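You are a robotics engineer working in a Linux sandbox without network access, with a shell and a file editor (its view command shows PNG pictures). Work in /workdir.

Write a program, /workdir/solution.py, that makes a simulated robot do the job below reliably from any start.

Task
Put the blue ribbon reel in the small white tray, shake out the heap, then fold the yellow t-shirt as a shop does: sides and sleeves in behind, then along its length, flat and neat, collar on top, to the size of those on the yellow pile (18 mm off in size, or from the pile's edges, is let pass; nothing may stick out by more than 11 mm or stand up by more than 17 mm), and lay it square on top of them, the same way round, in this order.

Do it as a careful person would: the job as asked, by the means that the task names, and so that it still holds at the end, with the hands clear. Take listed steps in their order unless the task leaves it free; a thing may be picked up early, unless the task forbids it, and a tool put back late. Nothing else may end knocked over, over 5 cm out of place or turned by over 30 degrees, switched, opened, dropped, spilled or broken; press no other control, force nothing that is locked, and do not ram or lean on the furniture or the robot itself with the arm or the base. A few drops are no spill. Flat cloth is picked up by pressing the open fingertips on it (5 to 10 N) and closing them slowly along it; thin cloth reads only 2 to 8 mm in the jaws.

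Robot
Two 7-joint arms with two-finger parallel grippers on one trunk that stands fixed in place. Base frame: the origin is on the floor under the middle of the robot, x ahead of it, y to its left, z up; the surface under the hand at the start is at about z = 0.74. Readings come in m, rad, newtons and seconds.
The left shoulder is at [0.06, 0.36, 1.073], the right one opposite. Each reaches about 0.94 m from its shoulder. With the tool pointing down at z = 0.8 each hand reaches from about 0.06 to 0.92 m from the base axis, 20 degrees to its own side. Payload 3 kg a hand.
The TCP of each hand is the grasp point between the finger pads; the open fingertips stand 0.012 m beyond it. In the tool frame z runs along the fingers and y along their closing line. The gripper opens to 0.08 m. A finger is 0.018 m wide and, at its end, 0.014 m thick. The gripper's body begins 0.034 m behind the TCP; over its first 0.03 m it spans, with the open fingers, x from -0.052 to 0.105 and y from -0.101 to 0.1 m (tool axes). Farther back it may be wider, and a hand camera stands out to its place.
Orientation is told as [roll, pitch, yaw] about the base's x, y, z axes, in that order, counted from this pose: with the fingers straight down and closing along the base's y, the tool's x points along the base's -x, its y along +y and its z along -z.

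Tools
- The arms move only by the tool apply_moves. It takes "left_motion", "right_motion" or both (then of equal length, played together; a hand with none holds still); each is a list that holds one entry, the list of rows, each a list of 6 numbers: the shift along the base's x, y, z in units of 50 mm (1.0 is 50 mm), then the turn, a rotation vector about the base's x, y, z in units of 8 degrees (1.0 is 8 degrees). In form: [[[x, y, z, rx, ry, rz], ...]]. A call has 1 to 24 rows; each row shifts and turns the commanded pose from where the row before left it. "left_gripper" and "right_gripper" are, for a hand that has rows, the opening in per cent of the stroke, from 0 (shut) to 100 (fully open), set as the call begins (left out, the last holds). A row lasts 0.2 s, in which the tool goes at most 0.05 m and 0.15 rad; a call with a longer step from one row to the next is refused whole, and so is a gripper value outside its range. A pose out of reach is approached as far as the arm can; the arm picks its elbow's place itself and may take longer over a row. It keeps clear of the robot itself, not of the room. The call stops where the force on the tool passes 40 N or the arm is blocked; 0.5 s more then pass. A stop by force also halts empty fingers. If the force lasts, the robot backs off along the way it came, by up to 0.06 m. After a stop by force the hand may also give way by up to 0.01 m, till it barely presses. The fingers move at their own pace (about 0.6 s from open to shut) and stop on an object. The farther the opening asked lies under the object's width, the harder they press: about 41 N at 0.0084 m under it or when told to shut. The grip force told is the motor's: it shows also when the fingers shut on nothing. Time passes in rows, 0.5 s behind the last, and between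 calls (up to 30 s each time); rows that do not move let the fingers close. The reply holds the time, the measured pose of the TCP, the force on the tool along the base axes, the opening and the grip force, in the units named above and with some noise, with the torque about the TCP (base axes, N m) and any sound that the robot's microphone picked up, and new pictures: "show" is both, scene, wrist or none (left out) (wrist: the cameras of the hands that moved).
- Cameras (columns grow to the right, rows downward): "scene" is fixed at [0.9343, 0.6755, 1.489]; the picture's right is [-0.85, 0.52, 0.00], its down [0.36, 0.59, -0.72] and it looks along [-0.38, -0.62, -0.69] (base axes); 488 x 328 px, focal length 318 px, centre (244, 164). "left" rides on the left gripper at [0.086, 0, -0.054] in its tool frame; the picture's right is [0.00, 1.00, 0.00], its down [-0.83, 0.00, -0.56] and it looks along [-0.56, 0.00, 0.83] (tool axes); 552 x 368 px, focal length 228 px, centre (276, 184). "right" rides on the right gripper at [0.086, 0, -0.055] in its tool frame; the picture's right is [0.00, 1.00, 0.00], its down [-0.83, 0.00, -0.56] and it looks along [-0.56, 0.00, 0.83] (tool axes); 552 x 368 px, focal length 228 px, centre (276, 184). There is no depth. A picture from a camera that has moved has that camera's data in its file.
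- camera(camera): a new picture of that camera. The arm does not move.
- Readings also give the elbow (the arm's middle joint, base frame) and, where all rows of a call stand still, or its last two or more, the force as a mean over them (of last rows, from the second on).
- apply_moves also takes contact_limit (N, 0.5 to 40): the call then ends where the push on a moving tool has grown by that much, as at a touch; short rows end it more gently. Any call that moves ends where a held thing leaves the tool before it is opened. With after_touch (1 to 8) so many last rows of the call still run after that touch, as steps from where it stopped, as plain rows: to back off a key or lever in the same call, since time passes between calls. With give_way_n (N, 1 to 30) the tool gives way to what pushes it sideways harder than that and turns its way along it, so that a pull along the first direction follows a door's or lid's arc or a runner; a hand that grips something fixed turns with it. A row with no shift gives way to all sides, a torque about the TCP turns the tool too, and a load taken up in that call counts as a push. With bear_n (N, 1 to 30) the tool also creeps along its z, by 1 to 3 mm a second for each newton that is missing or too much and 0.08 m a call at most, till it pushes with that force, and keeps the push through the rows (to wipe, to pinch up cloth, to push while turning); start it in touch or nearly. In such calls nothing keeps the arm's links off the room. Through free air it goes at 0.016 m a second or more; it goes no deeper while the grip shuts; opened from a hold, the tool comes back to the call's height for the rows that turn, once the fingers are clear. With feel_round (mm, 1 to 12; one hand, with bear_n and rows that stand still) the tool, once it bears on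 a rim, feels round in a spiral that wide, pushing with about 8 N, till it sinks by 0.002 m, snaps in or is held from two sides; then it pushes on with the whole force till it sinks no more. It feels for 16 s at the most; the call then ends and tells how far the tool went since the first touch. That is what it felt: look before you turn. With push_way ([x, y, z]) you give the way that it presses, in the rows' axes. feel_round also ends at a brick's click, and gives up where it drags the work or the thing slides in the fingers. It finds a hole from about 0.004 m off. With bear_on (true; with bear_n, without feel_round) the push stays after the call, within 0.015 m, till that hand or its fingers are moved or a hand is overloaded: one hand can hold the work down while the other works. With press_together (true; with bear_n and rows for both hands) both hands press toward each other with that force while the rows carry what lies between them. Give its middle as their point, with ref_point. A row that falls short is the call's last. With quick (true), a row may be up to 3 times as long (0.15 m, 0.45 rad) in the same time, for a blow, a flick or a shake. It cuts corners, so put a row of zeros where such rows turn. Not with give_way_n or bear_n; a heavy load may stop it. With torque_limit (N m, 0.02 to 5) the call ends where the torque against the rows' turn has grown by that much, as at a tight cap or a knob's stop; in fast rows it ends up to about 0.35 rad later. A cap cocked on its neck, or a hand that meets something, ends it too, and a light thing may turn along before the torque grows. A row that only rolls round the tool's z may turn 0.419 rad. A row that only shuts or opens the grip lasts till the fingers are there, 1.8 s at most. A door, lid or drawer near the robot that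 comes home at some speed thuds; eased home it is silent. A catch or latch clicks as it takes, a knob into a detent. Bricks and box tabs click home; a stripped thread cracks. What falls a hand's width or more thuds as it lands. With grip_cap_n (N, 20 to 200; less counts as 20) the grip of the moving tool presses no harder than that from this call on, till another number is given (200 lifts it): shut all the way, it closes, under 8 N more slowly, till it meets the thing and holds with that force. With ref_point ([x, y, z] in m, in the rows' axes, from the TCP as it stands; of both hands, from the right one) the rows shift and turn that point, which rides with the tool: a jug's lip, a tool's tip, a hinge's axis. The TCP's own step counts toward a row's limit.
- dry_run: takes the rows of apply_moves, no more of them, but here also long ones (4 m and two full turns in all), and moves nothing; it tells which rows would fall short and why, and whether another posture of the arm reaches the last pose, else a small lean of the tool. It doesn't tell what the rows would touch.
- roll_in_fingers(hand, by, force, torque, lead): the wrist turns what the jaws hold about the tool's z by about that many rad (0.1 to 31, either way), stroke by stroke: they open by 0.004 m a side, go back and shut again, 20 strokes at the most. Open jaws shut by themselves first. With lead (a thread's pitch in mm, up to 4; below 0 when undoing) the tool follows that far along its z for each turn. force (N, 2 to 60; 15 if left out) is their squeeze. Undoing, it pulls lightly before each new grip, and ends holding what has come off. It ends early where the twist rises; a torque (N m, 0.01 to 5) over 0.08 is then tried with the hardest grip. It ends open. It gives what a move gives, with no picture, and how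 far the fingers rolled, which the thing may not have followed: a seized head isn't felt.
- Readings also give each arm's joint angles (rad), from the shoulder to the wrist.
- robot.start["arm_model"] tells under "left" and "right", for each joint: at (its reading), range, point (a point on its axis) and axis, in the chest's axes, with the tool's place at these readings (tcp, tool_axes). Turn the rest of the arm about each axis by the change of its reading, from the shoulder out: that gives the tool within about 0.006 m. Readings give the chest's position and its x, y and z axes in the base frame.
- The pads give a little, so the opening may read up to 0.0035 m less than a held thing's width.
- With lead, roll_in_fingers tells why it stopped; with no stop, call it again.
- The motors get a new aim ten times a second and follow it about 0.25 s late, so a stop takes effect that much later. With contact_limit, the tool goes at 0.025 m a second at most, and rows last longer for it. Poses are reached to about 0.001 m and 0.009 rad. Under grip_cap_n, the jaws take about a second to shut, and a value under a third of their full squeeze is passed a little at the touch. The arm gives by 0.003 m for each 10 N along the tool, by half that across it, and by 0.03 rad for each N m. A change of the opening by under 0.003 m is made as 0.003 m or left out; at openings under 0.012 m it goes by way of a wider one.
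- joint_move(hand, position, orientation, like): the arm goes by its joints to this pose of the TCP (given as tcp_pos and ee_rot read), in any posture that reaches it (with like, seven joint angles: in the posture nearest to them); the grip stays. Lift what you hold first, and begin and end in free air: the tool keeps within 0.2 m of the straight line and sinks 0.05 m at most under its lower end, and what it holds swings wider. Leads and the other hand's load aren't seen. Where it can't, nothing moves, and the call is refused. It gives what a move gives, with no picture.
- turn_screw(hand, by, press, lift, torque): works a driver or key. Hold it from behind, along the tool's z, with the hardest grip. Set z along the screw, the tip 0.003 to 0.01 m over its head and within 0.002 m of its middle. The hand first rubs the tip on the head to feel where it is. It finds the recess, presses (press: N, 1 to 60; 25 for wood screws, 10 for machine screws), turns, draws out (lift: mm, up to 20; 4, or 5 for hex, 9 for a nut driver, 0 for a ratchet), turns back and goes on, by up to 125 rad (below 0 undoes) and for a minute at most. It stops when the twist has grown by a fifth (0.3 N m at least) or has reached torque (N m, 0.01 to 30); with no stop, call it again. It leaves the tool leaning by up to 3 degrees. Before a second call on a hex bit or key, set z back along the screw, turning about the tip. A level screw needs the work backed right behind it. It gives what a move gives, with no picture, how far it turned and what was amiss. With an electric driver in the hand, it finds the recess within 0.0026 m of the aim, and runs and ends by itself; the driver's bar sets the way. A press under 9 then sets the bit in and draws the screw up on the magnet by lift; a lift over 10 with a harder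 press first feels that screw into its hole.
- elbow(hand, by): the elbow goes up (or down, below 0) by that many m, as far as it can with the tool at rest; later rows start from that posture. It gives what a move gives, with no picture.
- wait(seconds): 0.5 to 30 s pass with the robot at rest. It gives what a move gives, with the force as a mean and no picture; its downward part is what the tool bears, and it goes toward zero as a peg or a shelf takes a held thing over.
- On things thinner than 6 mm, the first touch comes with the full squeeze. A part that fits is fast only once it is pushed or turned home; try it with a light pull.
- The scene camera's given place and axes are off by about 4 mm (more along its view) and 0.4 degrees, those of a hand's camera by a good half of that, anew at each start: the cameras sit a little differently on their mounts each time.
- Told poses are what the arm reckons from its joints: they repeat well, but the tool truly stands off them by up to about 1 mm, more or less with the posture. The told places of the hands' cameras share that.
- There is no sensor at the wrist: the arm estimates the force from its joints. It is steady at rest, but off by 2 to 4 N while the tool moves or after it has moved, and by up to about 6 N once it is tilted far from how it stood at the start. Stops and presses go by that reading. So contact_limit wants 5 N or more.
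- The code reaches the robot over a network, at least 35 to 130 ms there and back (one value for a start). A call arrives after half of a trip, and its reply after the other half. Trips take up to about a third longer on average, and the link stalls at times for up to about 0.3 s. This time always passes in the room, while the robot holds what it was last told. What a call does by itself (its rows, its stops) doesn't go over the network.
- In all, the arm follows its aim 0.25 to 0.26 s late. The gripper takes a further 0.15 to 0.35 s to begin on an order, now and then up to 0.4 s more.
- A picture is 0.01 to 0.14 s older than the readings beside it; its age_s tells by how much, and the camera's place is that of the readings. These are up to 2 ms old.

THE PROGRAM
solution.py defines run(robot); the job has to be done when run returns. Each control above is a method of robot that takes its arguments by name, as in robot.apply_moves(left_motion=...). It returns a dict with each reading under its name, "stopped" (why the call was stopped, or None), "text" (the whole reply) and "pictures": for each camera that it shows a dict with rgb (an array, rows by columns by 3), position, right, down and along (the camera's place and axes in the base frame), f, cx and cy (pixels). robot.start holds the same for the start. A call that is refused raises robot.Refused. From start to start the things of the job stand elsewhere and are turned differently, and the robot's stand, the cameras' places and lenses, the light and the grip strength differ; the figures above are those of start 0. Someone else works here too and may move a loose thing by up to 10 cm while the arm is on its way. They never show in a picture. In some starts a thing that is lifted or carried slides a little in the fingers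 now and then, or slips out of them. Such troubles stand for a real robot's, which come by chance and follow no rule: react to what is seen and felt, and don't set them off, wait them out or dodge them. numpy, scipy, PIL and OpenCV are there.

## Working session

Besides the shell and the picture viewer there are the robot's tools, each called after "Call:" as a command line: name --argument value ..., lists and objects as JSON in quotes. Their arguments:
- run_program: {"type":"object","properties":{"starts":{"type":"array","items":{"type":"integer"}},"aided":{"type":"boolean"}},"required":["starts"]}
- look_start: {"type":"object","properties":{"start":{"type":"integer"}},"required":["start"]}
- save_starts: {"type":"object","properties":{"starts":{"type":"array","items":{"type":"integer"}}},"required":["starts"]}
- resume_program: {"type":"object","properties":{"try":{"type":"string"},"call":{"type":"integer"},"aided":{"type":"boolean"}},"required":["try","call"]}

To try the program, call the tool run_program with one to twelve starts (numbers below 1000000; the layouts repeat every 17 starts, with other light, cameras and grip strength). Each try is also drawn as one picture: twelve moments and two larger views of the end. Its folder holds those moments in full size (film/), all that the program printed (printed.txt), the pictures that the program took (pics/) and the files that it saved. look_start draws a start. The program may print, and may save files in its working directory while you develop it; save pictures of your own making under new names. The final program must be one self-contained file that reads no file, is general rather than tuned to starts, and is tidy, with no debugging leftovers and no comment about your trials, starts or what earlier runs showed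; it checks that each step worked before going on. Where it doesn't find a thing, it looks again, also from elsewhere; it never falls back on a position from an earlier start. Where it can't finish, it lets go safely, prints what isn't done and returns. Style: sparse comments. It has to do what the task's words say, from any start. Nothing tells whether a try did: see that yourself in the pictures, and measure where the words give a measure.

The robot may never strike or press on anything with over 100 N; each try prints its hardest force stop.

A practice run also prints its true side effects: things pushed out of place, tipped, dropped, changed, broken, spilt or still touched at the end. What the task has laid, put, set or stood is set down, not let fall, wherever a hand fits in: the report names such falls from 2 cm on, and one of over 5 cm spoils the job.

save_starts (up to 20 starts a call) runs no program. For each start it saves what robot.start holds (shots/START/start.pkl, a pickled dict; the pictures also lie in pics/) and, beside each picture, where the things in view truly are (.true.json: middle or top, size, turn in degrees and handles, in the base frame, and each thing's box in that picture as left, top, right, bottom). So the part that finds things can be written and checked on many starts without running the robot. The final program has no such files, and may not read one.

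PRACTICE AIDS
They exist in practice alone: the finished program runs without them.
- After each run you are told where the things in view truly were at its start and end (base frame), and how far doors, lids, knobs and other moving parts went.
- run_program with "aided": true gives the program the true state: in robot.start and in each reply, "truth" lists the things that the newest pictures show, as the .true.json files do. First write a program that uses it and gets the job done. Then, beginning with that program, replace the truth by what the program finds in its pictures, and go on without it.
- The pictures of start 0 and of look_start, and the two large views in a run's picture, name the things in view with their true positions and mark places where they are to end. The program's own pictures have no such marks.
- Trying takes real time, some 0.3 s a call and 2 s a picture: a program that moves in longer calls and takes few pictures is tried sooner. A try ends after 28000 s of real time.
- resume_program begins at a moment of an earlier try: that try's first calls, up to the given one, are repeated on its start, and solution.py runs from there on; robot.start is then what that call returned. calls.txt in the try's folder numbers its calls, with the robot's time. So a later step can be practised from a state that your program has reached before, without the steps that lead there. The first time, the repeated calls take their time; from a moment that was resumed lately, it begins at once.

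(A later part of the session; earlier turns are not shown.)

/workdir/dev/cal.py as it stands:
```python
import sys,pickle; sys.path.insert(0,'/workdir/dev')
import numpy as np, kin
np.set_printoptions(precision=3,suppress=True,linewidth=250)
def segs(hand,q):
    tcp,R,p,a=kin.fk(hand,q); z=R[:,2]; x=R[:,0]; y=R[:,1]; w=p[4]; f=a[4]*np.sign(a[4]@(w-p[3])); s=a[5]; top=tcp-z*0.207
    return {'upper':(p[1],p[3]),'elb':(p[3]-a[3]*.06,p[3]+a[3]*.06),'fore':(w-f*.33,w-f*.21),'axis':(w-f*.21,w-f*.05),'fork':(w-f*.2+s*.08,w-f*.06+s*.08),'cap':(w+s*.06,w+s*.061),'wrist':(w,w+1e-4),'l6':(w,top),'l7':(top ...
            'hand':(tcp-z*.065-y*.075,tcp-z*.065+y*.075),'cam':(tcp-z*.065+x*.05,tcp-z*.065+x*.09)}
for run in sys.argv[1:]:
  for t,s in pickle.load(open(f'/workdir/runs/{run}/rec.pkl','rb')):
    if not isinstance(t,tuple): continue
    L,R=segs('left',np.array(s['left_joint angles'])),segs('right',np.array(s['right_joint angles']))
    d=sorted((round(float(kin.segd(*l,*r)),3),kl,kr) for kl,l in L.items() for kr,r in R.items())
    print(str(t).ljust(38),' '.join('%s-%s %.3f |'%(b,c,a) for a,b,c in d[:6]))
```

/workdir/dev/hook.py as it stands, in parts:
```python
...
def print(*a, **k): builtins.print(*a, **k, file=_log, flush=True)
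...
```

```bash
cd /workdir && grep -n -i -E "=====|STOP|shortfall|^\[|meets|short" runs/034_start5/log.txt | cut -c1-420 | head -70; python3 dev/cal.py 034_start5 032_start0 | cut -c1-200
```

```text
18:  #43 t=68.8  l [0.326, -0.101, 0.755] [0, -11, -45] F[-1.5, -1.5, -0.2] g0.0284 r [0.576, -0.404, 0.755] [0, -11, 135] F[0.0, -1.2, 1.0] g0.0281 stopped in row 2 (left hand): the force on the tool passed its limit at 40 N (the readings are from after the stop); the commanded pose is now the measured one stopped in row 2 (left hand): the force on the tool passed its limit at 40 N (the readings are from after the s
39:===== (0.489, 0.155, 91.7)
41:  #60 t=103.3 joint_move {'hand': 'left', 'position': [0.5, 0.36, 1.07], 'orientation': [0, 0, 0], 'like': [0, -0.3, 0, 2.4, 0, 1.0, 0]} position: [-0.0001, 0.0001, 1.0729] / chest axes: [[1.0, 0.0001, 0.0], [-0.0001, 1.0, 0.0001], [0.0, -0.0001, 1.0]] / stops so far: 1, the hardest at 40 N
42:  #61 t=104.9 joint_move {'hand': 'right', 'position': [0.5, -0.36, 1.07], 'orientation': [0, 0, 0], 'like': [0, -0.3, 0, 2.4, 0, 1.0, 0]}  / chest position: [-0.0001, 0.0003, 1.0729] / chest axes: [[1.0, 0.0, 0.0], [0.0, 1.0, -0.0001], [0.0, 0.0001, 1.0]] / stops so far: 1, the hardest at 40 N
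44:= shortfall 0.261
46:= shortfall 0
47:[(np.float64(-53.347577972366935), 'left', np.False_), (np.float64(1.9785929762655796), 'right', np.True_)]
72:===== (0.475, 0.26, 89)
74:  #76 t=139.7 joint_move {'hand': 'left', 'position': [0.5, 0.36, 1.07], 'orientation': [0, 0, 0], 'like': [0, -0.3, 0, 2.4, 0, 1.0, 0]} position: [-0.0002, 0.0002, 1.0729] / chest axes: [[1.0, 0.0002, 0.0], [-0.0002, 1.0, 0.0001], [0.0, -0.0001, 1.0]] / stops so far: 1, the hardest at 40 N
75:  #77 t=141.3 joint_move {'hand': 'right', 'position': [0.5, -0.36, 1.07], 'orientation': [0, 0, 0], 'like': [0, -0.3, 0, 2.4, 0, 1.0, 0]} position: [-0.0002, 0.0001, 1.0729] / chest axes: [[1.0, 0.0, 0.0001], [0.0, 1.0, 0.0001], [-0.0001, -0.0001, 1.0]] / stops so far: 1, the hardest at 40 N
77:= shortfall 0.252
79:= shortfall 0.086
80:[(np.float64(-48.39429692821689), 'left', np.False_), (np.float64(-15.90299640139859), 'right', np.True_)]
100:  #87 t=165.0  l [0.389, 0.332, 0.911] [-21, 13, -6] F[-0.4, -0.1, 1.4] g0.0000 r [0.566, 0.307, 0.912] [-23, 6, 176] F[-0.6, -1.1, -0.5] g0.0000  left hand out of reach, approached as far as the arm can: row 2 (row 2: the arm would meet the other arm; short by 0.014 m and 0.052 rad)
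101:  #88 t=166.7  l [0.388, 0.303, 0.902] [-17, 12, -5] F[-0.5, -1.1, 1.9] g0.0000 r [0.564, 0.268, 0.899] [-21, 8, 177] F[0.8, -1.9, -0.9] g0.0000  left hand out of reach, approached as far as the arm can: row 2 (row 2: the arm would meet the other arm; short by 0.013 m and 0.035 rad)
102:   J ((0.475, 0.26, 89), 'stop') [-2.01, 0.48, 1.96, 2.79, -0.23, 0.78, 0.17] [0.71, 0.86, 0.23, 1.36, -0.09, 0.57, -2.21]
103:STOP the left hand did not arrive
106:===== (0.5, 0.21, 92)
108:  #92 t=180.2 joint_move {'hand': 'left', 'position': [0.5, 0.36, 1.07], 'orientation': [0, 0, 0], 'like': [0, -0.3, 0, 2.4, 0, 1.0, 0]} 1, 1.4] / chest position: [-0.0001, 0.0002, 1.0729] / chest axes: [[1.0, 0.0, 0.0], [0.0, 1.0, 0.0], [0.0, 0.0, 1.0]] / stops so far: 1, the hardest at 40 N
109:  #93 t=181.8 joint_move {'hand': 'right', 'position': [0.5, -0.36, 1.07], 'orientation': [0, 0, 0], 'like': [0, -0.3, 0, 2.4, 0, 1.0, 0]}  1.399] / chest position: [-0.0002, 0.0002, 1.0729] / chest axes: [[1.0, 0.0, 0.0], [0.0, 1.0, 0.0], [0.0, 0.0, 1.0]] / stops so far: 1, the hardest at 40 N
111:= shortfall 0.018
113:= shortfall 0
114:[(np.float64(-2.4841600301147024), 'left', np.False_), (np.float64(1.2150870867119328), 'right', np.True_)]
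132:  #102 t=202.0  l [0.41, 0.299, 0.901] [-9, 12, 0] F[-0.9, -0.9, 2.2] g0.0000 r [0.586, 0.307, 0.909] [-28, 3, -179] F[-0.4, -0.9, 0.2] g0.0000  left hand out of reach, approached as far as the arm can: row 8 (row 8: the arm would meet the other arm; short by 0.013 m and 0.017 rad)
139:===== (0.475, 0.175, 88)
141:  #108 t=221.7 joint_move {'hand': 'left', 'position': [0.5, 0.36, 1.07], 'orientation': [0, 0, 0], 'like': [0, -0.3, 0, 2.4, 0, 1.0, 0]} position: [-0.0002, 0.0002, 1.0729] / chest axes: [[1.0, 0.0002, 0.0001], [-0.0002, 1.0, 0.0], [-0.0001, 0.0, 1.0]] / stops so far: 1, the hardest at 40 N
142:  #109 t=223.7 joint_move {'hand': 'right', 'position': [0.5, -0.36, 1.07], 'orientation': [0, 0, 0], 'like': [0, -0.3, 0, 2.4, 0, 1.0, 0]} 1.3992] / chest position: [-0.0001, 0.0002, 1.0729] / chest axes: [[1.0, 0.0, 0.0], [0.0, 1.0, 0.0], [0.0, 0.0, 1.0]] / stops so far: 1, the hardest at 40 N
144:= shortfall 0.189
146:= shortfall 0
147:[(np.float64(-36.93333867443631), 'left', np.False_), (np.float64(1.9764296052997485), 'right', np.True_)]
172:===== (0.54, 0.226, 90)
174:  #124 t=262.7 joint_move {'hand': 'left', 'position': [0.5, 0.36, 1.07], 'orientation': [0, 0, 0], 'like': [0, -0.3, 0, 2.4, 0, 1.0, 0]} position: [-0.0001, 0.0003, 1.0729] / chest axes: [[1.0, 0.0001, 0.0], [-0.0001, 1.0, -0.0001], [0.0, 0.0001, 1.0]] / stops so far: 1, the hardest at 40 N
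175:  #125 t=264.4 joint_move {'hand': 'right', 'position': [0.5, -0.36, 1.07], 'orientation': [0, 0, 0], 'like': [0, -0.3, 0, 2.4, 0, 1.0, 0]} position: [-0.0002, 0.0002, 1.0729] / chest axes: [[1.0, -0.0001, 0.0001], [0.0001, 1.0, 0.0], [-0.0001, 0.0, 1.0]] / stops so far: 1, the hardest at 40 N
177:= shortfall 0.105
179:= shortfall 0.230
180:[(np.float64(-19.822562806419047), 'left', np.False_), (np.float64(-45.11989285875037), 'right', np.True_)]
197:  #132 t=280.5  l [0.631, 0.137, 0.9] [4, -6, 180] F[-0.2, -0.9, 0.1] g0.0000 r [0.449, 0.154, 0.902] [5, -3, 0] F[0.7, 1.2, 1.0] g0.0000  right hand out of reach, approached as far as the arm can: row 8 (row 8: the arm would meet the other arm; short by 0.018 m and 0.017 rad)
198:  #133 t=281.4  l [0.63, 0.118, 0.893] [4, -1, -178] F[-0.1, -0.5, 2.3] g0.0000 r [0.449, 0.144, 0.9] [6, -3, 0] F[1.4, 0.4, 1.7] g0.0000  left hand out of reach, approached as far as the arm can: row 1 (row 1: the arm would meet the other arm; short by 0.004 m and 0.017 rad) / right hand out of reach, approached as far as the arm can: row 1 (row 1: the arm would meet the other arm; short by 0.01
199:   J ((0.54, 0.226, 90), 'stop') [1.13, 0.61, -0.81, 1.93, 0.67, 0.86, -3.15] [0.43, 0.49, 0.5, 1.97, -0.35, 0.64, 1.14]
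200:STOP the left hand did not arrive
201:  #134 t=282.2  l [0.63, 0.111, 0.915] [4, -1, -179] F[-0.4, 0.0, -0.3] g0.0000 r [0.449, 0.143, 0.905] [6, -3, 0] F[1.9, 0.0, 0.3] g0.0000  right hand out of reach, approached as far as the arm can: row 1 (row 1: the arm would meet the other arm; short by 0.017 m and 0.0 rad)
202:STOP2 the left hand did not arrive
203:  #135 t=287.2 joint_move {'hand': 'left', 'position': [0.5, 0.36, 1.07], 'orientation': [0, 0, 0], 'like': [0, -0.3, 0, 2.4, 0, 1.0, 0]} 21] / chest position: [-0.0, 0.0002, 1.0729] / chest axes: [[1.0, 0.0, -0.0001], [0.0, 1.0, 0.0], [0.0001, 0.0, 1.0]] / stops so far: 1, the hardest at 40 N
204:  #136 t=289.5 joint_move {'hand': 'right', 'position': [0.5, -0.36, 1.07], 'orientation': [0, 0, 0], 'like': [0, -0.3, 0, 2.4, 0, 1.0, 0]} n: [-0.0001, 0.0002, 1.0729] / chest axes: [[1.0, -0.0002, -0.0001], [0.0002, 1.0, -0.0001], [0.0001, 0.0001, 1.0]] / stops so far: 1, the hardest at 40 N
205:===== (0.5, 0.225, 90)
207:  #138 t=294.5 joint_move {'hand': 'left', 'position': [0.5, 0.36, 1.07], 'orientation': [0, 0, 0], 'like': [0, -0.3, 0, 2.4, 0, 1.0, 0]}  / chest position: [-0.0002, 0.0003, 1.0729] / chest axes: [[1.0, 0.0002, 0.0], [-0.0002, 1.0, 0.0], [0.0, 0.0, 1.0]] / stops so far: 1, the hardest at 40 N
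208:  #139 t=296.1 joint_move {'hand': 'right', 'position': [0.5, -0.36, 1.07], 'orientation': [0, 0, 0], 'like': [0, -0.3, 0, 2.4, 0, 1.0, 0]}  / chest position: [-0.0002, 0.0002, 1.0729] / chest axes: [[1.0, -0.0001, 0.0], [0.0001, 1.0, 0.0], [0.0, 0.0, 1.0]] / stops so far: 1, the hardest at 40 N
210:= shortfall 0.036
212:= shortfall 0.031
213:[(np.float64(-5.404167374485387), 'left', np.False_), (np.float64(-5.01228419002611), 'right', np.True_)]
231:  #148 t=315.9  l [0.412, 0.301, 0.884] [-10, 10, -2] F[-0.6, -1.1, 0.5] g0.0000 r [0.589, 0.303, 0.891] [-27, 3, 179] F[0.3, -0.9, 1.1] g0.0000  left hand out of reach, approached as far as the arm can: row 7 (row 7: the arm would meet the other arm; short by 0.013 m and 0.017 rad)
232:   J ((0.5, 0.225, 90), 'stop') [-0.22, -0.12, 0.34, 2.74, 0.36, 0.71, -0.2] [0.48, 1.16, 0.67, 1.03, -0.44, 0.72, -2.16]
233:STOP the left hand did not arrive
236:===== (0.48, -0.134, -90)
238:  #152 t=327.1 joint_move {'hand': 'right', 'position': [0.5, -0.36, 1.07], 'orientation': [0, 0, 0], 'like': [0, -0.3, 0, 2.4, 0, 1.0, 0]} position: [-0.0002, 0.0002, 1.0729] / chest axes: [[1.0, -0.0002, 0.0001], [0.0002, 1.0, 0.0], [-0.0001, 0.0, 1.0]] / stops so far: 1, the hardest at 40 N
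239:  #153 t=328.8 joint_move {'hand': 'left', 'position': [0.5, 0.36, 1.07], 'orientation': [0, 0, 0], 'like': [0, -0.3, 0, 2.4, 0, 1.0, 0]} st position: [-0.0, 0.0001, 1.0729] / chest axes: [[1.0, 0.0, -0.0001], [0.0, 1.0, 0.0001], [0.0001, -0.0001, 1.0]] / stops so far: 1, the hardest at 40 N
241:= shortfall 0
243:= shortfall 0.068
244:[(np.float64(1.8655835939858163), 'left', np.False_), (np.float64(-14.86339449906777), 'right', np.False_)]
259:  #159 t=343.6  l [0.582, -0.134, 0.815] [0, -18, 180] F[0.6, -0.4, 0.5] g0.0000 r [0.391, -0.14, 0.824] [0, 9, 0] F[0.6, 0.2, 0.3] g0.0000  left hand out of reach, approached as far as the arm can: row 1 (row 1: the arm would meet the other arm; short by 0.014 m and 0.052 rad)
260:   J ((0.48, -0.134, -90), 'stop') [0.11, 1.42, 1.21, 1.06, -0.98, 1.48, -2.08] [0.26, 0.16, 0.3, 2.64, 0.08, 0.48, 0.48]
261:STOP the left hand did not arrive
264:===== (0.54, -0.226, -90)
266:  #163 t=354.3 joint_move {'hand': 'right', 'position': [0.5, -0.36, 1.07], 'orientation': [0, 0, 0], 'like': [0, -0.3, 0, 2.4, 0, 1.0, 0]}  / chest position: [-0.0001, 0.0002, 1.0729] / chest axes: [[1.0, -0.0001, 0.0], [0.0001, 1.0, 0.0], [0.0, 0.0, 1.0]] / stops so far: 1, the hardest at 40 N
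267:  #164 t=358.3 joint_move {'hand': 'left', 'position': [0.5, 0.36, 1.07], 'orientation': [0, 0, 0], 'like': [0, -0.3, 0, 2.4, 0, 1.0, 0]} position: [-0.0001, 0.0003, 1.0729] / chest axes: [[1.0, 0.0, -0.0001], [0.0, 1.0, -0.0001], [0.0001, 0.0001, 1.0]] / stops so far: 1, the hardest at 40 N
269:= shortfall 0.132
271:= shortfall 0.053
272:[(np.float64(-24.736352939093546), 'left', np.True_), (np.float64(-9.970333516992545), 'right', np.False_)]
290:  #172 t=377.4  l [0.449, 0.264, 0.88] [-11, -4, 1] F[-0.9, -0.3, 0.5] g0.0000 r [0.628, 0.244, 0.885] [-16, 7, 178] F[-0.2, -2.1, 0.7] g0.0000  right hand out of reach, approached as far as the arm can: row 1 (row 1: the arm would meet the other arm; short by 0.017 m and 0.07 rad)
291:   J ((0.54, -0.226, -90), 'stop') [0.0, -0.07, 0.26, 2.77, 0.51, 0.37, -0.21] [0.58, 1.04, 0.36, 1.07, -0.26, 0.79, -2.24]
((0.489, 0.155, 91.7), 'pinch')        l7-fork 0.123 | l7-cap 0.136 | l6-fork 0.148 | l6-cap 0.149 | l7-hand 0.181 | l7-axis 0.183 |
((0.489, 0.155, 91.7), 0)              l7-cap 0.136 | l6-cap 0.137 | hand-cap 0.149 | l7-hand 0.158 | l6-fork 0.162 | l7-fork 0.163 |
((0.489, 0.155, 91.7), 1)              l7-axis 0.125 | l7-fork 0.128 | l6-axis 0.138 | l6-fork 0.148 | l7-l6 0.151 | l7-wrist 0.151 |
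((0.475, 0.26, 89), 'pinch')           l7-cap 0.126 | l6-cap 0.129 | l7-fork 0.135 | l6-fork 0.148 | l7-hand 0.171 | hand-hand 0.179 |
((0.475, 0.26, 89), 0)                 hand-cap 0.114 | hand-l7 0.139 | l7-hand 0.139 | hand-hand 0.147 | hand-l6 0.154 | hand-fork 0.158 |
((0.475, 0.26, 89), 'stop')            hand-cap 0.117 | l7-hand 0.145 | hand-l7 0.149 | hand-hand 0.153 | hand-l6 0.159 | hand-wrist 0.159 |
((0.5, 0.21, 92), 'pinch')             l7-fork 0.120 | l7-cap 0.126 | l6-cap 0.131 | l6-fork 0.137 | l6-l6 0.181 | l6-wrist 0.181 |
((0.5, 0.21, 92), 0)                   hand-cap 0.123 | l7-cap 0.145 | l7-hand 0.150 | l6-cap 0.152 | hand-l6 0.155 | hand-wrist 0.155 |
((0.5, 0.21, 92), 1)                   l7-fork 0.094 | l6-fork 0.119 | l7-axis 0.124 | cap-fork 0.132 | l6-cap 0.133 | l7-cap 0.133 |
((0.475, 0.175, 88), 'pinch')          l7-fork 0.126 | l7-cap 0.129 | l6-cap 0.143 | l6-fork 0.152 | l7-hand 0.174 | l7-l6 0.180 |
((0.475, 0.175, 88), 0)                l6-cap 0.143 | l7-cap 0.143 | hand-cap 0.160 | l7-hand 0.162 | l7-fork 0.167 | l6-fork 0.168 |
((0.475, 0.175, 88), 1)                l7-axis 0.109 | l7-fork 0.123 | cap-fork 0.124 | l6-axis 0.127 | cap-cap 0.134 | l6-l6 0.139 |
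((0.54, 0.226, 90), 'pinch')           axis-l7 0.117 | axis-l6 0.133 | l6-l6 0.145 | l6-l7 0.145 | wrist-l6 0.145 | wrist-l7 0.145 |
((0.54, 0.226, 90), 0)                 axis-l7 0.100 | axis-l6 0.117 | l6-l6 0.139 | l6-l7 0.139 | wrist-l6 0.139 | wrist-l7 0.139 |
((0.54, 0.226, 90), 'stop')            axis-l7 0.037 | axis-l6 0.067 | fork-l7 0.097 | fore-l7 0.101 | fork-l6 0.106 | l6-l7 0.107 |
((0.5, 0.225, 90), 'pinch')            l7-cap 0.121 | l6-cap 0.123 | l7-fork 0.123 | l6-fork 0.137 | l7-hand 0.175 | l6-l6 0.177 |
((0.5, 0.225, 90), 'stop')             hand-cap 0.125 | l7-hand 0.154 | l7-cap 0.157 | hand-fork 0.159 | hand-hand 0.162 | hand-l6 0.163 |
((0.48, -0.134, -90), 'pinch')         l6-l7 0.173 | wrist-l7 0.173 | axis-l7 0.178 | l6-l6 0.178 | wrist-l6 0.178 | axis-l6 0.184 |
((0.48, -0.134, -90), 'stop')          l6-l7 0.198 | wrist-l7 0.198 | l6-l6 0.199 | wrist-l6 0.199 | axis-l7 0.201 | hand-hand 0.201 |
((0.54, -0.226, -90), 'pinch')         cap-fork 0.107 | fork-fork 0.113 | l7-fork 0.125 | cap-cap 0.129 | l7-axis 0.132 | l6-fork 0.144 |
((0.54, -0.226, -90), 0)               l7-fork 0.116 | cap-fork 0.125 | l7-axis 0.132 | l6-fork 0.140 | fork-fork 0.142 | l7-fore 0.142 |
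((0.54, -0.226, -90), 'stop')          hand-cap 0.126 | l7-cap 0.148 | hand-fork 0.153 | l6-cap 0.156 | hand-l6 0.164 | hand-wrist 0.164 |
((0.465, 0.183, 20, 8, 0.1), 'stop')   l7-fork 0.073 | l6-fork 0.090 | l7-cap 0.139 | l6-cap 0.140 | l7-axis 0.149 | l6-axis 0.154 |
((0.465, 0.183, 28, 8, 0.1), 'pinch')  cap-cap 0.118 | cap-fork 0.123 | fork-fork 0.138 | fork-cap 0.140 | l6-fork 0.161 | l7-fork 0.161 |
((0.465, 0.183, 28, 8, 0.1), 'stop')   l7-fork 0.166 | l6-fork 0.168 | l7-cap 0.177 | l6-cap 0.178 | cap-cap 0.201 | hand-hand 0.201 |
((0.465, 0.183, 20, 0, 0.1), 'pinch')  cap-cap 0.096 | fork-fork 0.107 | fork-cap 0.109 | cap-fork 0.113 | l7-fork 0.115 | l6-fork 0.123 |
((0.465, 0.183, 20, 0, 0.1), 0)        l7-cap 0.115 | l6-cap 0.116 | l7-fork 0.124 | l6-fork 0.125 | hand-cap 0.153 | hand-fork 0.166 |
((0.465, 0.183, 20, 0, 0.1), 1)        l7-fork 0.123 | l6-fork 0.130 | l6-cap 0.148 | l7-cap 0.148 | cap-cap 0.165 | cap-fork 0.171 |
((0.465, 0.183, 20, 0, 0.1), 2)        cap-fork 0.098 | cap-cap 0.109 | fork-fork 0.115 | l7-fork 0.122 | l6-fork 0.135 | l7-axis 0.138 |
((0.465, 0.183, 28, 0, 0.1), 'pinch')  l6-fork 0.162 | l7-fork 0.162 | l7-cap 0.178 | fork-fork 0.180 | l6-cap 0.181 | fork-cap 0.192 |
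((0.465, 0.183, 28, 0, 0.1), 0)        l6-cap 0.127 | l7-cap 0.127 | l7-fork 0.131 | l6-fork 0.132 | hand-cap 0.161 | hand-fork 0.173 |
((0.465, 0.183, 28, 0, 0.1), 1)        l7-fork 0.146 | l6-fork 0.153 | l7-cap 0.173 | l6-cap 0.174 | cap-fork 0.201 | cap-cap 0.205 |
((0.465, 0.183, 28, 0, 0.1), 2)        cap-fork 0.146 | l7-fork 0.151 | l7-axis 0.162 | fork-fork 0.164 | cap-cap 0.166 | l6-fork 0.166 |
((0.465, 0.183, 20, 16, 0.1), 'pinch') l7-fork 0.137 | l6-fork 0.142 | l6-cap 0.154 | l7-cap 0.154 | hand-hand 0.196 | hand-cap 0.201 |
((0.465, 0.183, 20, 16, 0.1), 'stop')  cap-hand 0.151 | fork-cap 0.159 | fork-fork 0.177 | cap-cap 0.184 | cap-l7 0.185 | fork-hand 0.192 |
((0.51, 0.183, 20, 8, 0.1), 'pinch')   l6-fork 0.124 | l7-fork 0.124 | l7-cap 0.141 | l6-cap 0.146 | fork-fork 0.151 | fork-cap 0.166 |
((0.51, 0.183, 20, 8, 0.1), 0)         hand-cap 0.117 | l7-cap 0.133 | hand-fork 0.138 | l6-cap 0.147 | l7-fork 0.148 | l6-fork 0.151 |
((0.51, 0.183, 20, 8, 0.1), 1)         l7-fork 0.132 | l6-fork 0.137 | l6-cap 0.153 | l7-cap 0.153 | cap-cap 0.182 | cap-fork 0.188 |
((0.51, 0.183, 20, 8, 0.1), 2)         cap-fork 0.131 | l7-fork 0.135 | cap-cap 0.140 | l7-axis 0.144 | fork-fork 0.148 | l6-fork 0.153 |
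((0.51, 0.183, 28, 8, 0.1), 'pinch')   l6-fork 0.152 | l7-fork 0.152 | l7-cap 0.167 | l6-cap 0.172 | fork-fork 0.180 | hand-cap 0.189 |
((0.51, 0.183, 28, 8, 0.1), 0)         hand-cap 0.131 | hand-fork 0.151 | l7-cap 0.157 | l6-cap 0.170 | hand-l6 0.172 | hand-wrist 0.172 |
((0.51, 0.183, 28, 8, 0.1), 1)         l7-fork 0.166 | l6-fork 0.167 | l7-cap 0.181 | l6-cap 0.182 | hand-cap 0.204 | hand-hand 0.205 |
((0.51, 0.183, 28, 8, 0.1), 2)         l7-fork 0.150 | l6-fork 0.167 | l7-axis 0.179 | l6-axis 0.187 | l7-cap 0.187 | l6-cap 0.188 |
((0.51, 0.183, 28, 0, 0.1), 'stop')    cap-cap 0.135 | cap-fork 0.137 | l7-fork 0.148 | l6-fork 0.152 | fork-fork 0.157 | l7-cap 0.160 |
((0.51, 0.13, 28, 8, 0.1), 'pinch')    l7-fork 0.160 | l6-fork 0.161 | l7-cap 0.179 | l6-cap 0.181 | fork-fork 0.198 | fork-cap 0.206 |
((0.51, 0.13, 28, 8, 0.1), 0)          hand-cap 0.167 | hand-fork 0.171 | l7-cap 0.174 | l7-fork 0.178 | l6-fork 0.180 | l6-cap 0.183 |
((0.51, 0.13, 28, 8, 0.1), 1)          l7-fork 0.172 | l6-fork 0.173 | l7-cap 0.185 | cap-cap 0.186 | l6-cap 0.186 | cap-fork 0.197 |
((0.51, 0.13, 28, 8, 0.1), 2)          cap-fork 0.148 | cap-cap 0.159 | l7-fork 0.161 | l6-fork 0.165 | fork-fork 0.177 | l7-cap 0.178 |
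((0.54, 0.183, 28, 8, 0.1), 'pinch')   l6-fork 0.157 | l7-fork 0.157 | l7-cap 0.160 | l6-cap 0.169 | hand-cap 0.170 | hand-fork 0.177 |
((0.54, 0.183, 28, 8, 0.1), 0)         hand-cap 0.128 | hand-fork 0.150 | hand-l6 0.177 | hand-wrist 0.177 | l7-cap 0.179 | hand-l7 0.186 |
((0.54, 0.183, 28, 8, 0.1), 1)         l6-fork 0.187 | l7-fork 0.187 | l7-cap 0.194 | l6-cap 0.197 | hand-fork 0.203 | hand-cap 0.204 |
((0.54, 0.183, 28, 8, 0.1), 2)         l7-fork 0.141 | l6-fork 0.149 | l7-cap 0.179 | l6-cap 0.181 | hand-hand 0.207 | l6-axis 0.207 |
((0.51, 0.235, 28, 8, 0.1), 'stop')    cap-cap 0.138 | l7-fork 0.148 | l6-fork 0.149 | l7-cap 0.151 | cap-fork 0.155 | hand-cap 0.157 |
```

```bash
cd /workdir && python3 dev/plans.py; ls runs/034_start5 runs/034_start5/film
```

```text
0 mat [0.525 0.065] -3 | side 1 [0.0, 0.094] fold [0.49 0.26] zone 0.15 aside [ 0.427 -0.33 ] room [0.07, 0.13, 0.13] stretch [0.99, 1.0, 1.003] 
1 mat [0.582 0.033] 14 | side 1 [0.0, 0.05] fold [0.49  0.225] zone 0.15 aside [ 0.49 -0.33] room [0.03, 0.1, 0.1] stretch [0.99, 1.019, 1.019] 
2 mat [0.48  0.142] 2 | side 1 [0.0, 0.158] fold [0.49 0.26] zone 0.15 aside [ 0.412 -0.33 ] room [0.02] stretch [0.99] 
3 mat [ 0.468 -0.206] 18 | side -1 [0.25, 0.05] fold [ 0.49 -0.26] zone -0.28 aside [0.49  0.195] room [0.0, -0.01] stretch [0.99, 1.003] (array([ 0.44, -0.54]), np.float64(0.18400040060008277))
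4 mat [0.526 0.087] 12 | side 1 [0.0, 0.095] fold [0.49 0.26] zone 0.15 aside [ 0.448 -0.33 ] room [0.04, 0.1, 0.1] stretch [0.99, 1.0, 1.0] 
5 mat [0.556 0.129] -7 | side 1 [0.0, 0.05] fold [0.49 0.26] zone 0.15 aside [ 0.454 -0.33 ] room [0.01, 0.07, 0.07] stretch [0.99, 1.0, 1.0] 
6 mat [0.537 0.222] 0 | side 1 [0.0, 0.31] fold [0.49 0.26] zone 0.15 aside [ 0.49 -0.33] room [0.01, 0.07, 0.07] stretch [0.99, 1.022, 1.022] 
7 mat [0.583 0.083] -10 | side 1 [0.0, 0.05] fold [0.49  0.225] zone 0.15 aside [ 0.49 -0.33] room [0.02, 0.07, 0.07] stretch [0.99, 1.0, 1.001] 
8 mat [0.469 0.182] -9 | side 1 [0.0, 0.111] fold [0.49 0.26] zone 0.15 aside [ 0.409 -0.33 ] room [0.02] stretch [0.99] 
9 mat [0.463 0.105] -4 | side -1 [0.1, 0.031] fold [ 0.49  -0.134] zone -0.10 aside [0.49  0.376] room [0.07, 0.03] stretch [1.019, 1.026] 
10 mat [0.621 0.025] -23 | side 1 [0.0, 0.05] fold [0.49  0.175] zone 0.13 aside [ 0.49 -0.35] room [0.11] stretch [1.0] 
11 mat [0.611 0.093] -10 | side 1 [0.0, 0.05] fold [0.49  0.225] zone 0.15 aside [ 0.49 -0.33] room [0.0, 0.06] stretch [0.99, 1.0] 
12 mat [0.61  0.097] 19 | side -1 [0.117, 0.0] fold [ 0.54  -0.226] zone -0.15 aside [0.54 0.33] room [0.06] stretch [1.0] 
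13 mat [0.55  0.201] -8 | side 1 [0.0, 0.081] fold [0.49 0.26] zone 0.15 aside [ 0.448 -0.33 ] room [-0.0, 0.06, 0.06] stretch [0.99, 1.0, 1.019] 
14 mat [0.546 0.091] -15 | side 1 [0.0, 0.05] fold [0.49 0.26] zone 0.15 aside [ 0.454 -0.33 ] room [0.08, 0.13, 0.13] stretch [0.99, 1.0, 1.0] 
15 mat [ 0.581 -0.152] -1 | side -1 [0.25, 0.05] fold [ 0.49 -0.26] zone -0.28 aside [0.49  0.195] room [0.0] stretch [0.99] (array([ 0.56, -0.5 ]), np.float64(0.22))
16 mat [ 0.599 -0.003] 26 | side 1 [0.0, 0.05] fold [0.49  0.225] zone 0.15 aside [ 0.49 -0.33] room [0.05] stretch [0.99] 
runs/034_start5:
calls.txt
film
film.png
log.txt
pics
printed.txt
rec.pkl
solution.py
state049.pkl
state058.pkl
v049_view.png
v058_view.png

runs/034_start5/film:
00_0s.png
01_18s.png
02_52s.png
03_75s.png
04_95s.png
05_112s.png
06_148s.png
07_176s.png
08_214s.png
09_260s.png
10_327s.png
11_380s.png
```

```bash
cd /workdir && sed -n 236,263p runs/034_start5/log.txt | cut -c1-330; sed -n 39,71p runs/034_start5/log.txt | cut -c1-260; python3 - <<'E'
import pickle,numpy as np
M=pickle.load(open('/workdir/shots/0/start.pkl','rb'))['arm_model']
for h in M: print(h,np.round(M[h]['range'],2).tolist())
E
```

```text
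===== (0.48, -0.134, -90)
  #151 t=324.8  l [0.479, 0.359, 1.221] [0, 10, 0] F[-0.3, -2.3, 0.1] g0.0000 r [0.48, 0.039, 1.219] [0, 10, 0] F[0.5, -0.9, 0.6] g0.0000  
  #152 t=327.1 joint_move {'hand': 'right', 'position': [0.5, -0.36, 1.07], 'orientation': [0, 0, 0], 'like': [0, -0.3, 0, 2.4, 0, 1.0, 0]} position: [-0.0002, 0.0002, 1.0729] / chest axes: [[1.0, -0.0002, 0.0001], [0.0002, 1.0, 0.0], [-0.0001, 0.0, 1.0]] / stops so far: 1, the hardest at 40 N
  #153 t=328.8 joint_move {'hand': 'left', 'position': [0.5, 0.36, 1.07], 'orientation': [0, 0, 0], 'like': [0, -0.3, 0, 2.4, 0, 1.0, 0]} st position: [-0.0, 0.0001, 1.0729] / chest axes: [[1.0, 0.0, -0.0001], [0.0, 1.0, 0.0001], [0.0001, -0.0001, 1.0]] / stops so far: 1, the hardest at 40 N
  #154 t=0.0 dry_run 
= shortfall 0
  #155 t=0.0 dry_run 
= shortfall 0.068
[(np.float64(1.8655835939858163), 'left', np.False_), (np.float64(-14.86339449906777), 'right', np.False_)]
      [([0.574, -0.134, 0.786], [0.0, 18.0, -180.0]), ([0.392, -0.134, 0.787], [0.0, 12.0, 0.0])]
      [([0.573, -0.139, 0.825], [0.0, 15.0, -180.0]), ([0.392, -0.139, 0.825], [0.0, 9.0, 0.0])]
      [([0.572, -0.184, 0.895], [0.0, 9.0, -180.0]), ([0.391, -0.184, 0.895], [0.0, 6.0, 0.0])]
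      [([0.571, -0.232, 0.945], [-8.0, 3.0, -180.0]), ([0.392, -0.235, 0.945], [4.0, 9.0, 0.0])]
      [([0.571, -0.163, 0.95], [-4.0, 3.0, -180.0]), ([0.391, -0.165, 0.95], [4.0, 6.0, 0.0])]
      [([0.571, -0.043, 0.935], [-4.0, 3.0, -180.0]), ([0.39, -0.045, 0.935], [4.0, -0.0, 0.0])]
      [([0.571, 0.047, 0.903], [-4.0, 3.0, -180.0]), ([0.389, 0.045, 0.903], [4.0, -3.0, -0.0])]
      [([0.571, 0.167, 0.897], [-4.0, 3.0, -180.0]), ([0.389, 0.165, 0.897], [4.0, -6.0, -0.0])]
      [([0.571, 0.334, 0.887], [-4.0, 6.0, -180.0]), ([0.389, 0.333, 0.887], [4.0, -6.0, -0.0])]
      [([0.571, 0.394, 0.867], [-4.0, 3.0, -180.0]), ([0.388, 0.391, 0.867], [12.0, -9.0, -1.0])]
  #156 t=335.6 left_gr=55.0 right_g=55.0 l [0.572, 0.026, 1.0] [0, -18, 180] F[-1.1, -2.4, 1.7] g0.0435 r [0.391, -0.294, 1.0] [0, 12, 0] F[1.4, -1.2, 1.5] g0.0440  
  #157 t=339.8 left_gr=55.0 right_g=55.0 l [0.573, -0.133, 0.871] [0, -18, 180] F[-0.1, -0.3, 1.1] g0.0435 r [0.391, -0.134, 0.87] [0, 12, 0] F[1.9, -0.3, 0.3] g0.0440  
  #158 t=342.8 left_gr=0.0 right_g=0.0 l [0.582, -0.135, 0.814] [0, -18, 180] F[0.1, 0.2, -0.4] g0.0000 r [0.4, -0.134, 0.817] [0, 12, 0] F[1.0, -0.1, 0.1] g0.0000  
   J ((0.48, -0.134, -90), 'pinch') [0.12, 1.42, 1.21, 1.06, -0.98, 1.48, -2.08] [0.25, 0.22, 0.3, 2.57, 0.09, 0.55, 0.47]
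  #159 t=343.6  l [0.582, -0.134, 0.815] [0, -18, 180] F[0.6, -0.4, 0.5] g0.0000 r [0.391, -0.14, 0.824] [0, 9, 0] F[0.6, 0.2, 0.3] g0.0000  left hand out of reach, approached as far as the arm can: row 1 (row 1: the arm would meet the other arm; short by 0.014 m and 0.052 rad)
   J ((0.48, -0.134, -90), 'stop') [0.11, 1.42, 1.21, 1.06, -0.98, 1.48, -2.08] [0.26, 0.16, 0.3, 2.64, 0.08, 0.48, 0.48]
STOP the left hand did not arrive
  #160 t=344.9  l [0.581, -0.115, 0.905] [0, -18, 180] F[-0.7, 0.2, 0.1] g0.0000 r [0.392, -0.12, 0.915] [0, 9, 0] F[0.8, 0.5, -0.5] g0.0000  
  #161 t=346.1  l [0.582, 0.024, 0.905] [0, -18, 180] F[-0.8, -0.7, 1.9] g0.0000 r [0.391, -0.26, 0.914] [0, 9, 0] F[0.4, 0.6, 1.6] g0.0000  
===== (0.489, 0.155, 91.7)
  #59 t=100.1  l [0.488, -0.041, 1.22] [0, 10, 0] F[-1.0, -0.4, 1.3] g0.0799 r [0.488, -0.36, 1.221] [0, 10, 0] F[0.1, -1.7, -0.2] g0.0799  
  #60 t=103.3 joint_move {'hand': 'left', 'position': [0.5, 0.36, 1.07], 'orientation': [0, 0, 0], 'like': [0, -0.3, 0, 2.4, 0, 1.0, 0]} position: [-0.0001, 0.0001, 1.0729] / chest axes: [[1.0, 0.0001, 0.0], [-0.0001, 1.0, 0.0001], [0.0, -0.0001, 1.0]] / stops
  #61 t=104.9 joint_move {'hand': 'right', 'position': [0.5, -0.36, 1.07], 'orientation': [0, 0, 0], 'like': [0, -0.3, 0, 2.4, 0, 1.0, 0]}  / chest position: [-0.0001, 0.0003, 1.0729] / chest axes: [[1.0, 0.0, 0.0], [0.0, 1.0, -0.0001], [0.0, 0.0001, 1.0]] / s
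  #62 t=0.0 dry_run 
= shortfall 0.261
  #63 t=0.0 dry_run 
= shortfall 0
[(np.float64(-53.347577972366935), 'left', np.False_), (np.float64(1.9785929762655796), 'right', np.True_)]
      [([0.402, 0.152, 0.752], [-0.0, 15.0, 2.0]), ([0.585, 0.153, 0.772], [21.0, 28.0, 188.0])]
      [([0.402, 0.159, 0.789], [-8.0, 15.0, 1.0]), ([0.584, 0.159, 0.788], [18.0, 25.0, 186.0])]
      [([0.4, 0.205, 0.859], [-12.0, 12.0, 0.0]), ([0.581, 0.205, 0.859], [15.0, 16.0, 184.0])]
      [([0.399, 0.255, 0.909], [-12.0, 15.0, 0.0]), ([0.577, 0.254, 0.909], [20.0, 7.0, 183.0])]
      [([0.4, 0.185, 0.915], [-12.0, 9.0, 1.0]), ([0.58, 0.184, 0.914], [16.0, 10.0, 183.0])]
      [([0.403, 0.066, 0.899], [-16.0, 9.0, 0.0]), ([0.584, 0.064, 0.899], [16.0, 10.0, 183.0])]
      [([0.405, -0.026, 0.868], [-8.0, 3.0, 1.0]), ([0.588, -0.026, 0.867], [19.0, 16.0, 184.0])]
      [([0.407, -0.147, 0.862], [-4.0, -3.0, 2.0]), ([0.59, -0.145, 0.861], [15.0, 13.0, 183.0])]
      [([0.412, -0.314, 0.852], [-4.0, -3.0, 2.0]), ([0.595, -0.312, 0.852], [12.0, 9.0, 183.0])]
      [([0.413, -0.372, 0.832], [-12.0, -6.0, 2.0]), ([0.596, -0.371, 0.832], [8.0, 6.0, 182.0])]
  #64 t=111.7 left_gr=55.0 right_g=55.0 l [0.407, 0.314, 1.003] [0, 14, 2] F[-0.5, 0.3, 1.2] g0.0440 r [0.581, -0.019, 1.003] [-23, -27, -174] F[0.3, -1.5, 2.3] g0.0440  
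  #65 t=113.5 left_gr=55.0 right_g=55.0 l [0.403, 0.313, 1.001] [0, 15, 1] F[0.1, 0.2, 1.6] g0.0440 r [0.579, 0.159, 0.901] [0, -10, -178] F[1.1, -0.3, 0.7] g0.0440  
  #66 t=115.4 right_g=0.0 r [0.581, 0.158, 0.763] [0, -10, -178] F[1.2, 0.1, 0.8] g0.0000  
  #67 t=116.9  r [0.585, 0.154, 0.772] [-26, -24, -167] F[-0.7, -0.1, 1.3] g0.0000  
  #68 t=119.1 left_gr=55.0 l [0.402, 0.152, 0.87] [0, 15, 1] F[-1.2, -0.5, 0.1] g0.0440  
  #69 t=120.5 left_gr=0.0 l [0.405, 0.152, 0.763] [0, 15, 2] F[-0.8, -0.1, 1.9] g0.0000  
   J ((0.489, 0.155, 91.7), 'pinch') [0.26, 0.39, 0.23, 2.53, 0.09, 0.47, 0.42] [0.41, 1.18, 0.39, 1.08, 0.25, 1.13, -2.8]
  #70 t=122.8  l [0.398, 0.255, 0.91] [-12, 15, -1] F[-0.6, -0.2, 0.6] g0.0000 r [0.577, 0.254, 0.909] [-20, -6, -176] F[0.5, -1.4, 0.0] g0.0000  
   J ((0.489, 0.155, 91.7), 0) [-0.1, -0.18, 0.32, 2.71, 0.42, 0.86, -0.11] [0.63, 0.95, 0.3, 1.13, 0.11, 0.92, -2.46]
  #71 t=128.3  l [0.413, -0.334, 0.845] [-7, -4, 2] F[0.9, 0.2, 1.7] g0.0000 r [0.595, -0.332, 0.845] [-11, -8, -177] F[0.2, -0.3, 0.3] g0.0000  
  #72 t=129.2  l [0.414, -0.372, 0.831] [-12, -6, 3] F[0.4, 0.3, 1.3] g0.0000 r [0.596, -0.372, 0.832] [-8, -6, -178] F[0.4, -0.4, 1.8] g0.0000  
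   J ((0.489, 0.155, 91.7), 1) [0.98, 1.07, 0.23, 1.1, -0.29, 0.77, 1.3] [-0.11, 0.41, 0.07, 2.18, 0.17, 0.68, -3.37]
  #73 t=130.6  l [0.414, -0.393, 0.921] [-15, -7, 3] F[0.2, 0.2, 0.6] g0.0000 r [0.596, -0.391, 0.922] [-8, -6, -178] F[0.3, 0.0, -0.9] g0.0000  
  #74 t=132.0  l [0.414, -0.251, 0.921] [-15, -7, 3] F[1.0, 0.4, 0.8] g0.0000 r [0.596, -0.534, 0.922] [-8, -6, -177] F[0.3, 0.1, 0.6] g0.0000  
left [[-2.86, 2.86], [-1.73, 1.73], [-2.86, 2.86], [0.1, 3.04], [-2.86, 2.86], [-0.58, 3.12], [-3.65, 2.08]]
right [[-2.86, 2.86], [-1.73, 1.73], [-2.86, 2.86], [0.1, 3.04], [-2.86, 2.86], [-0.58, 3.12], [-3.65, 2.08]]
```

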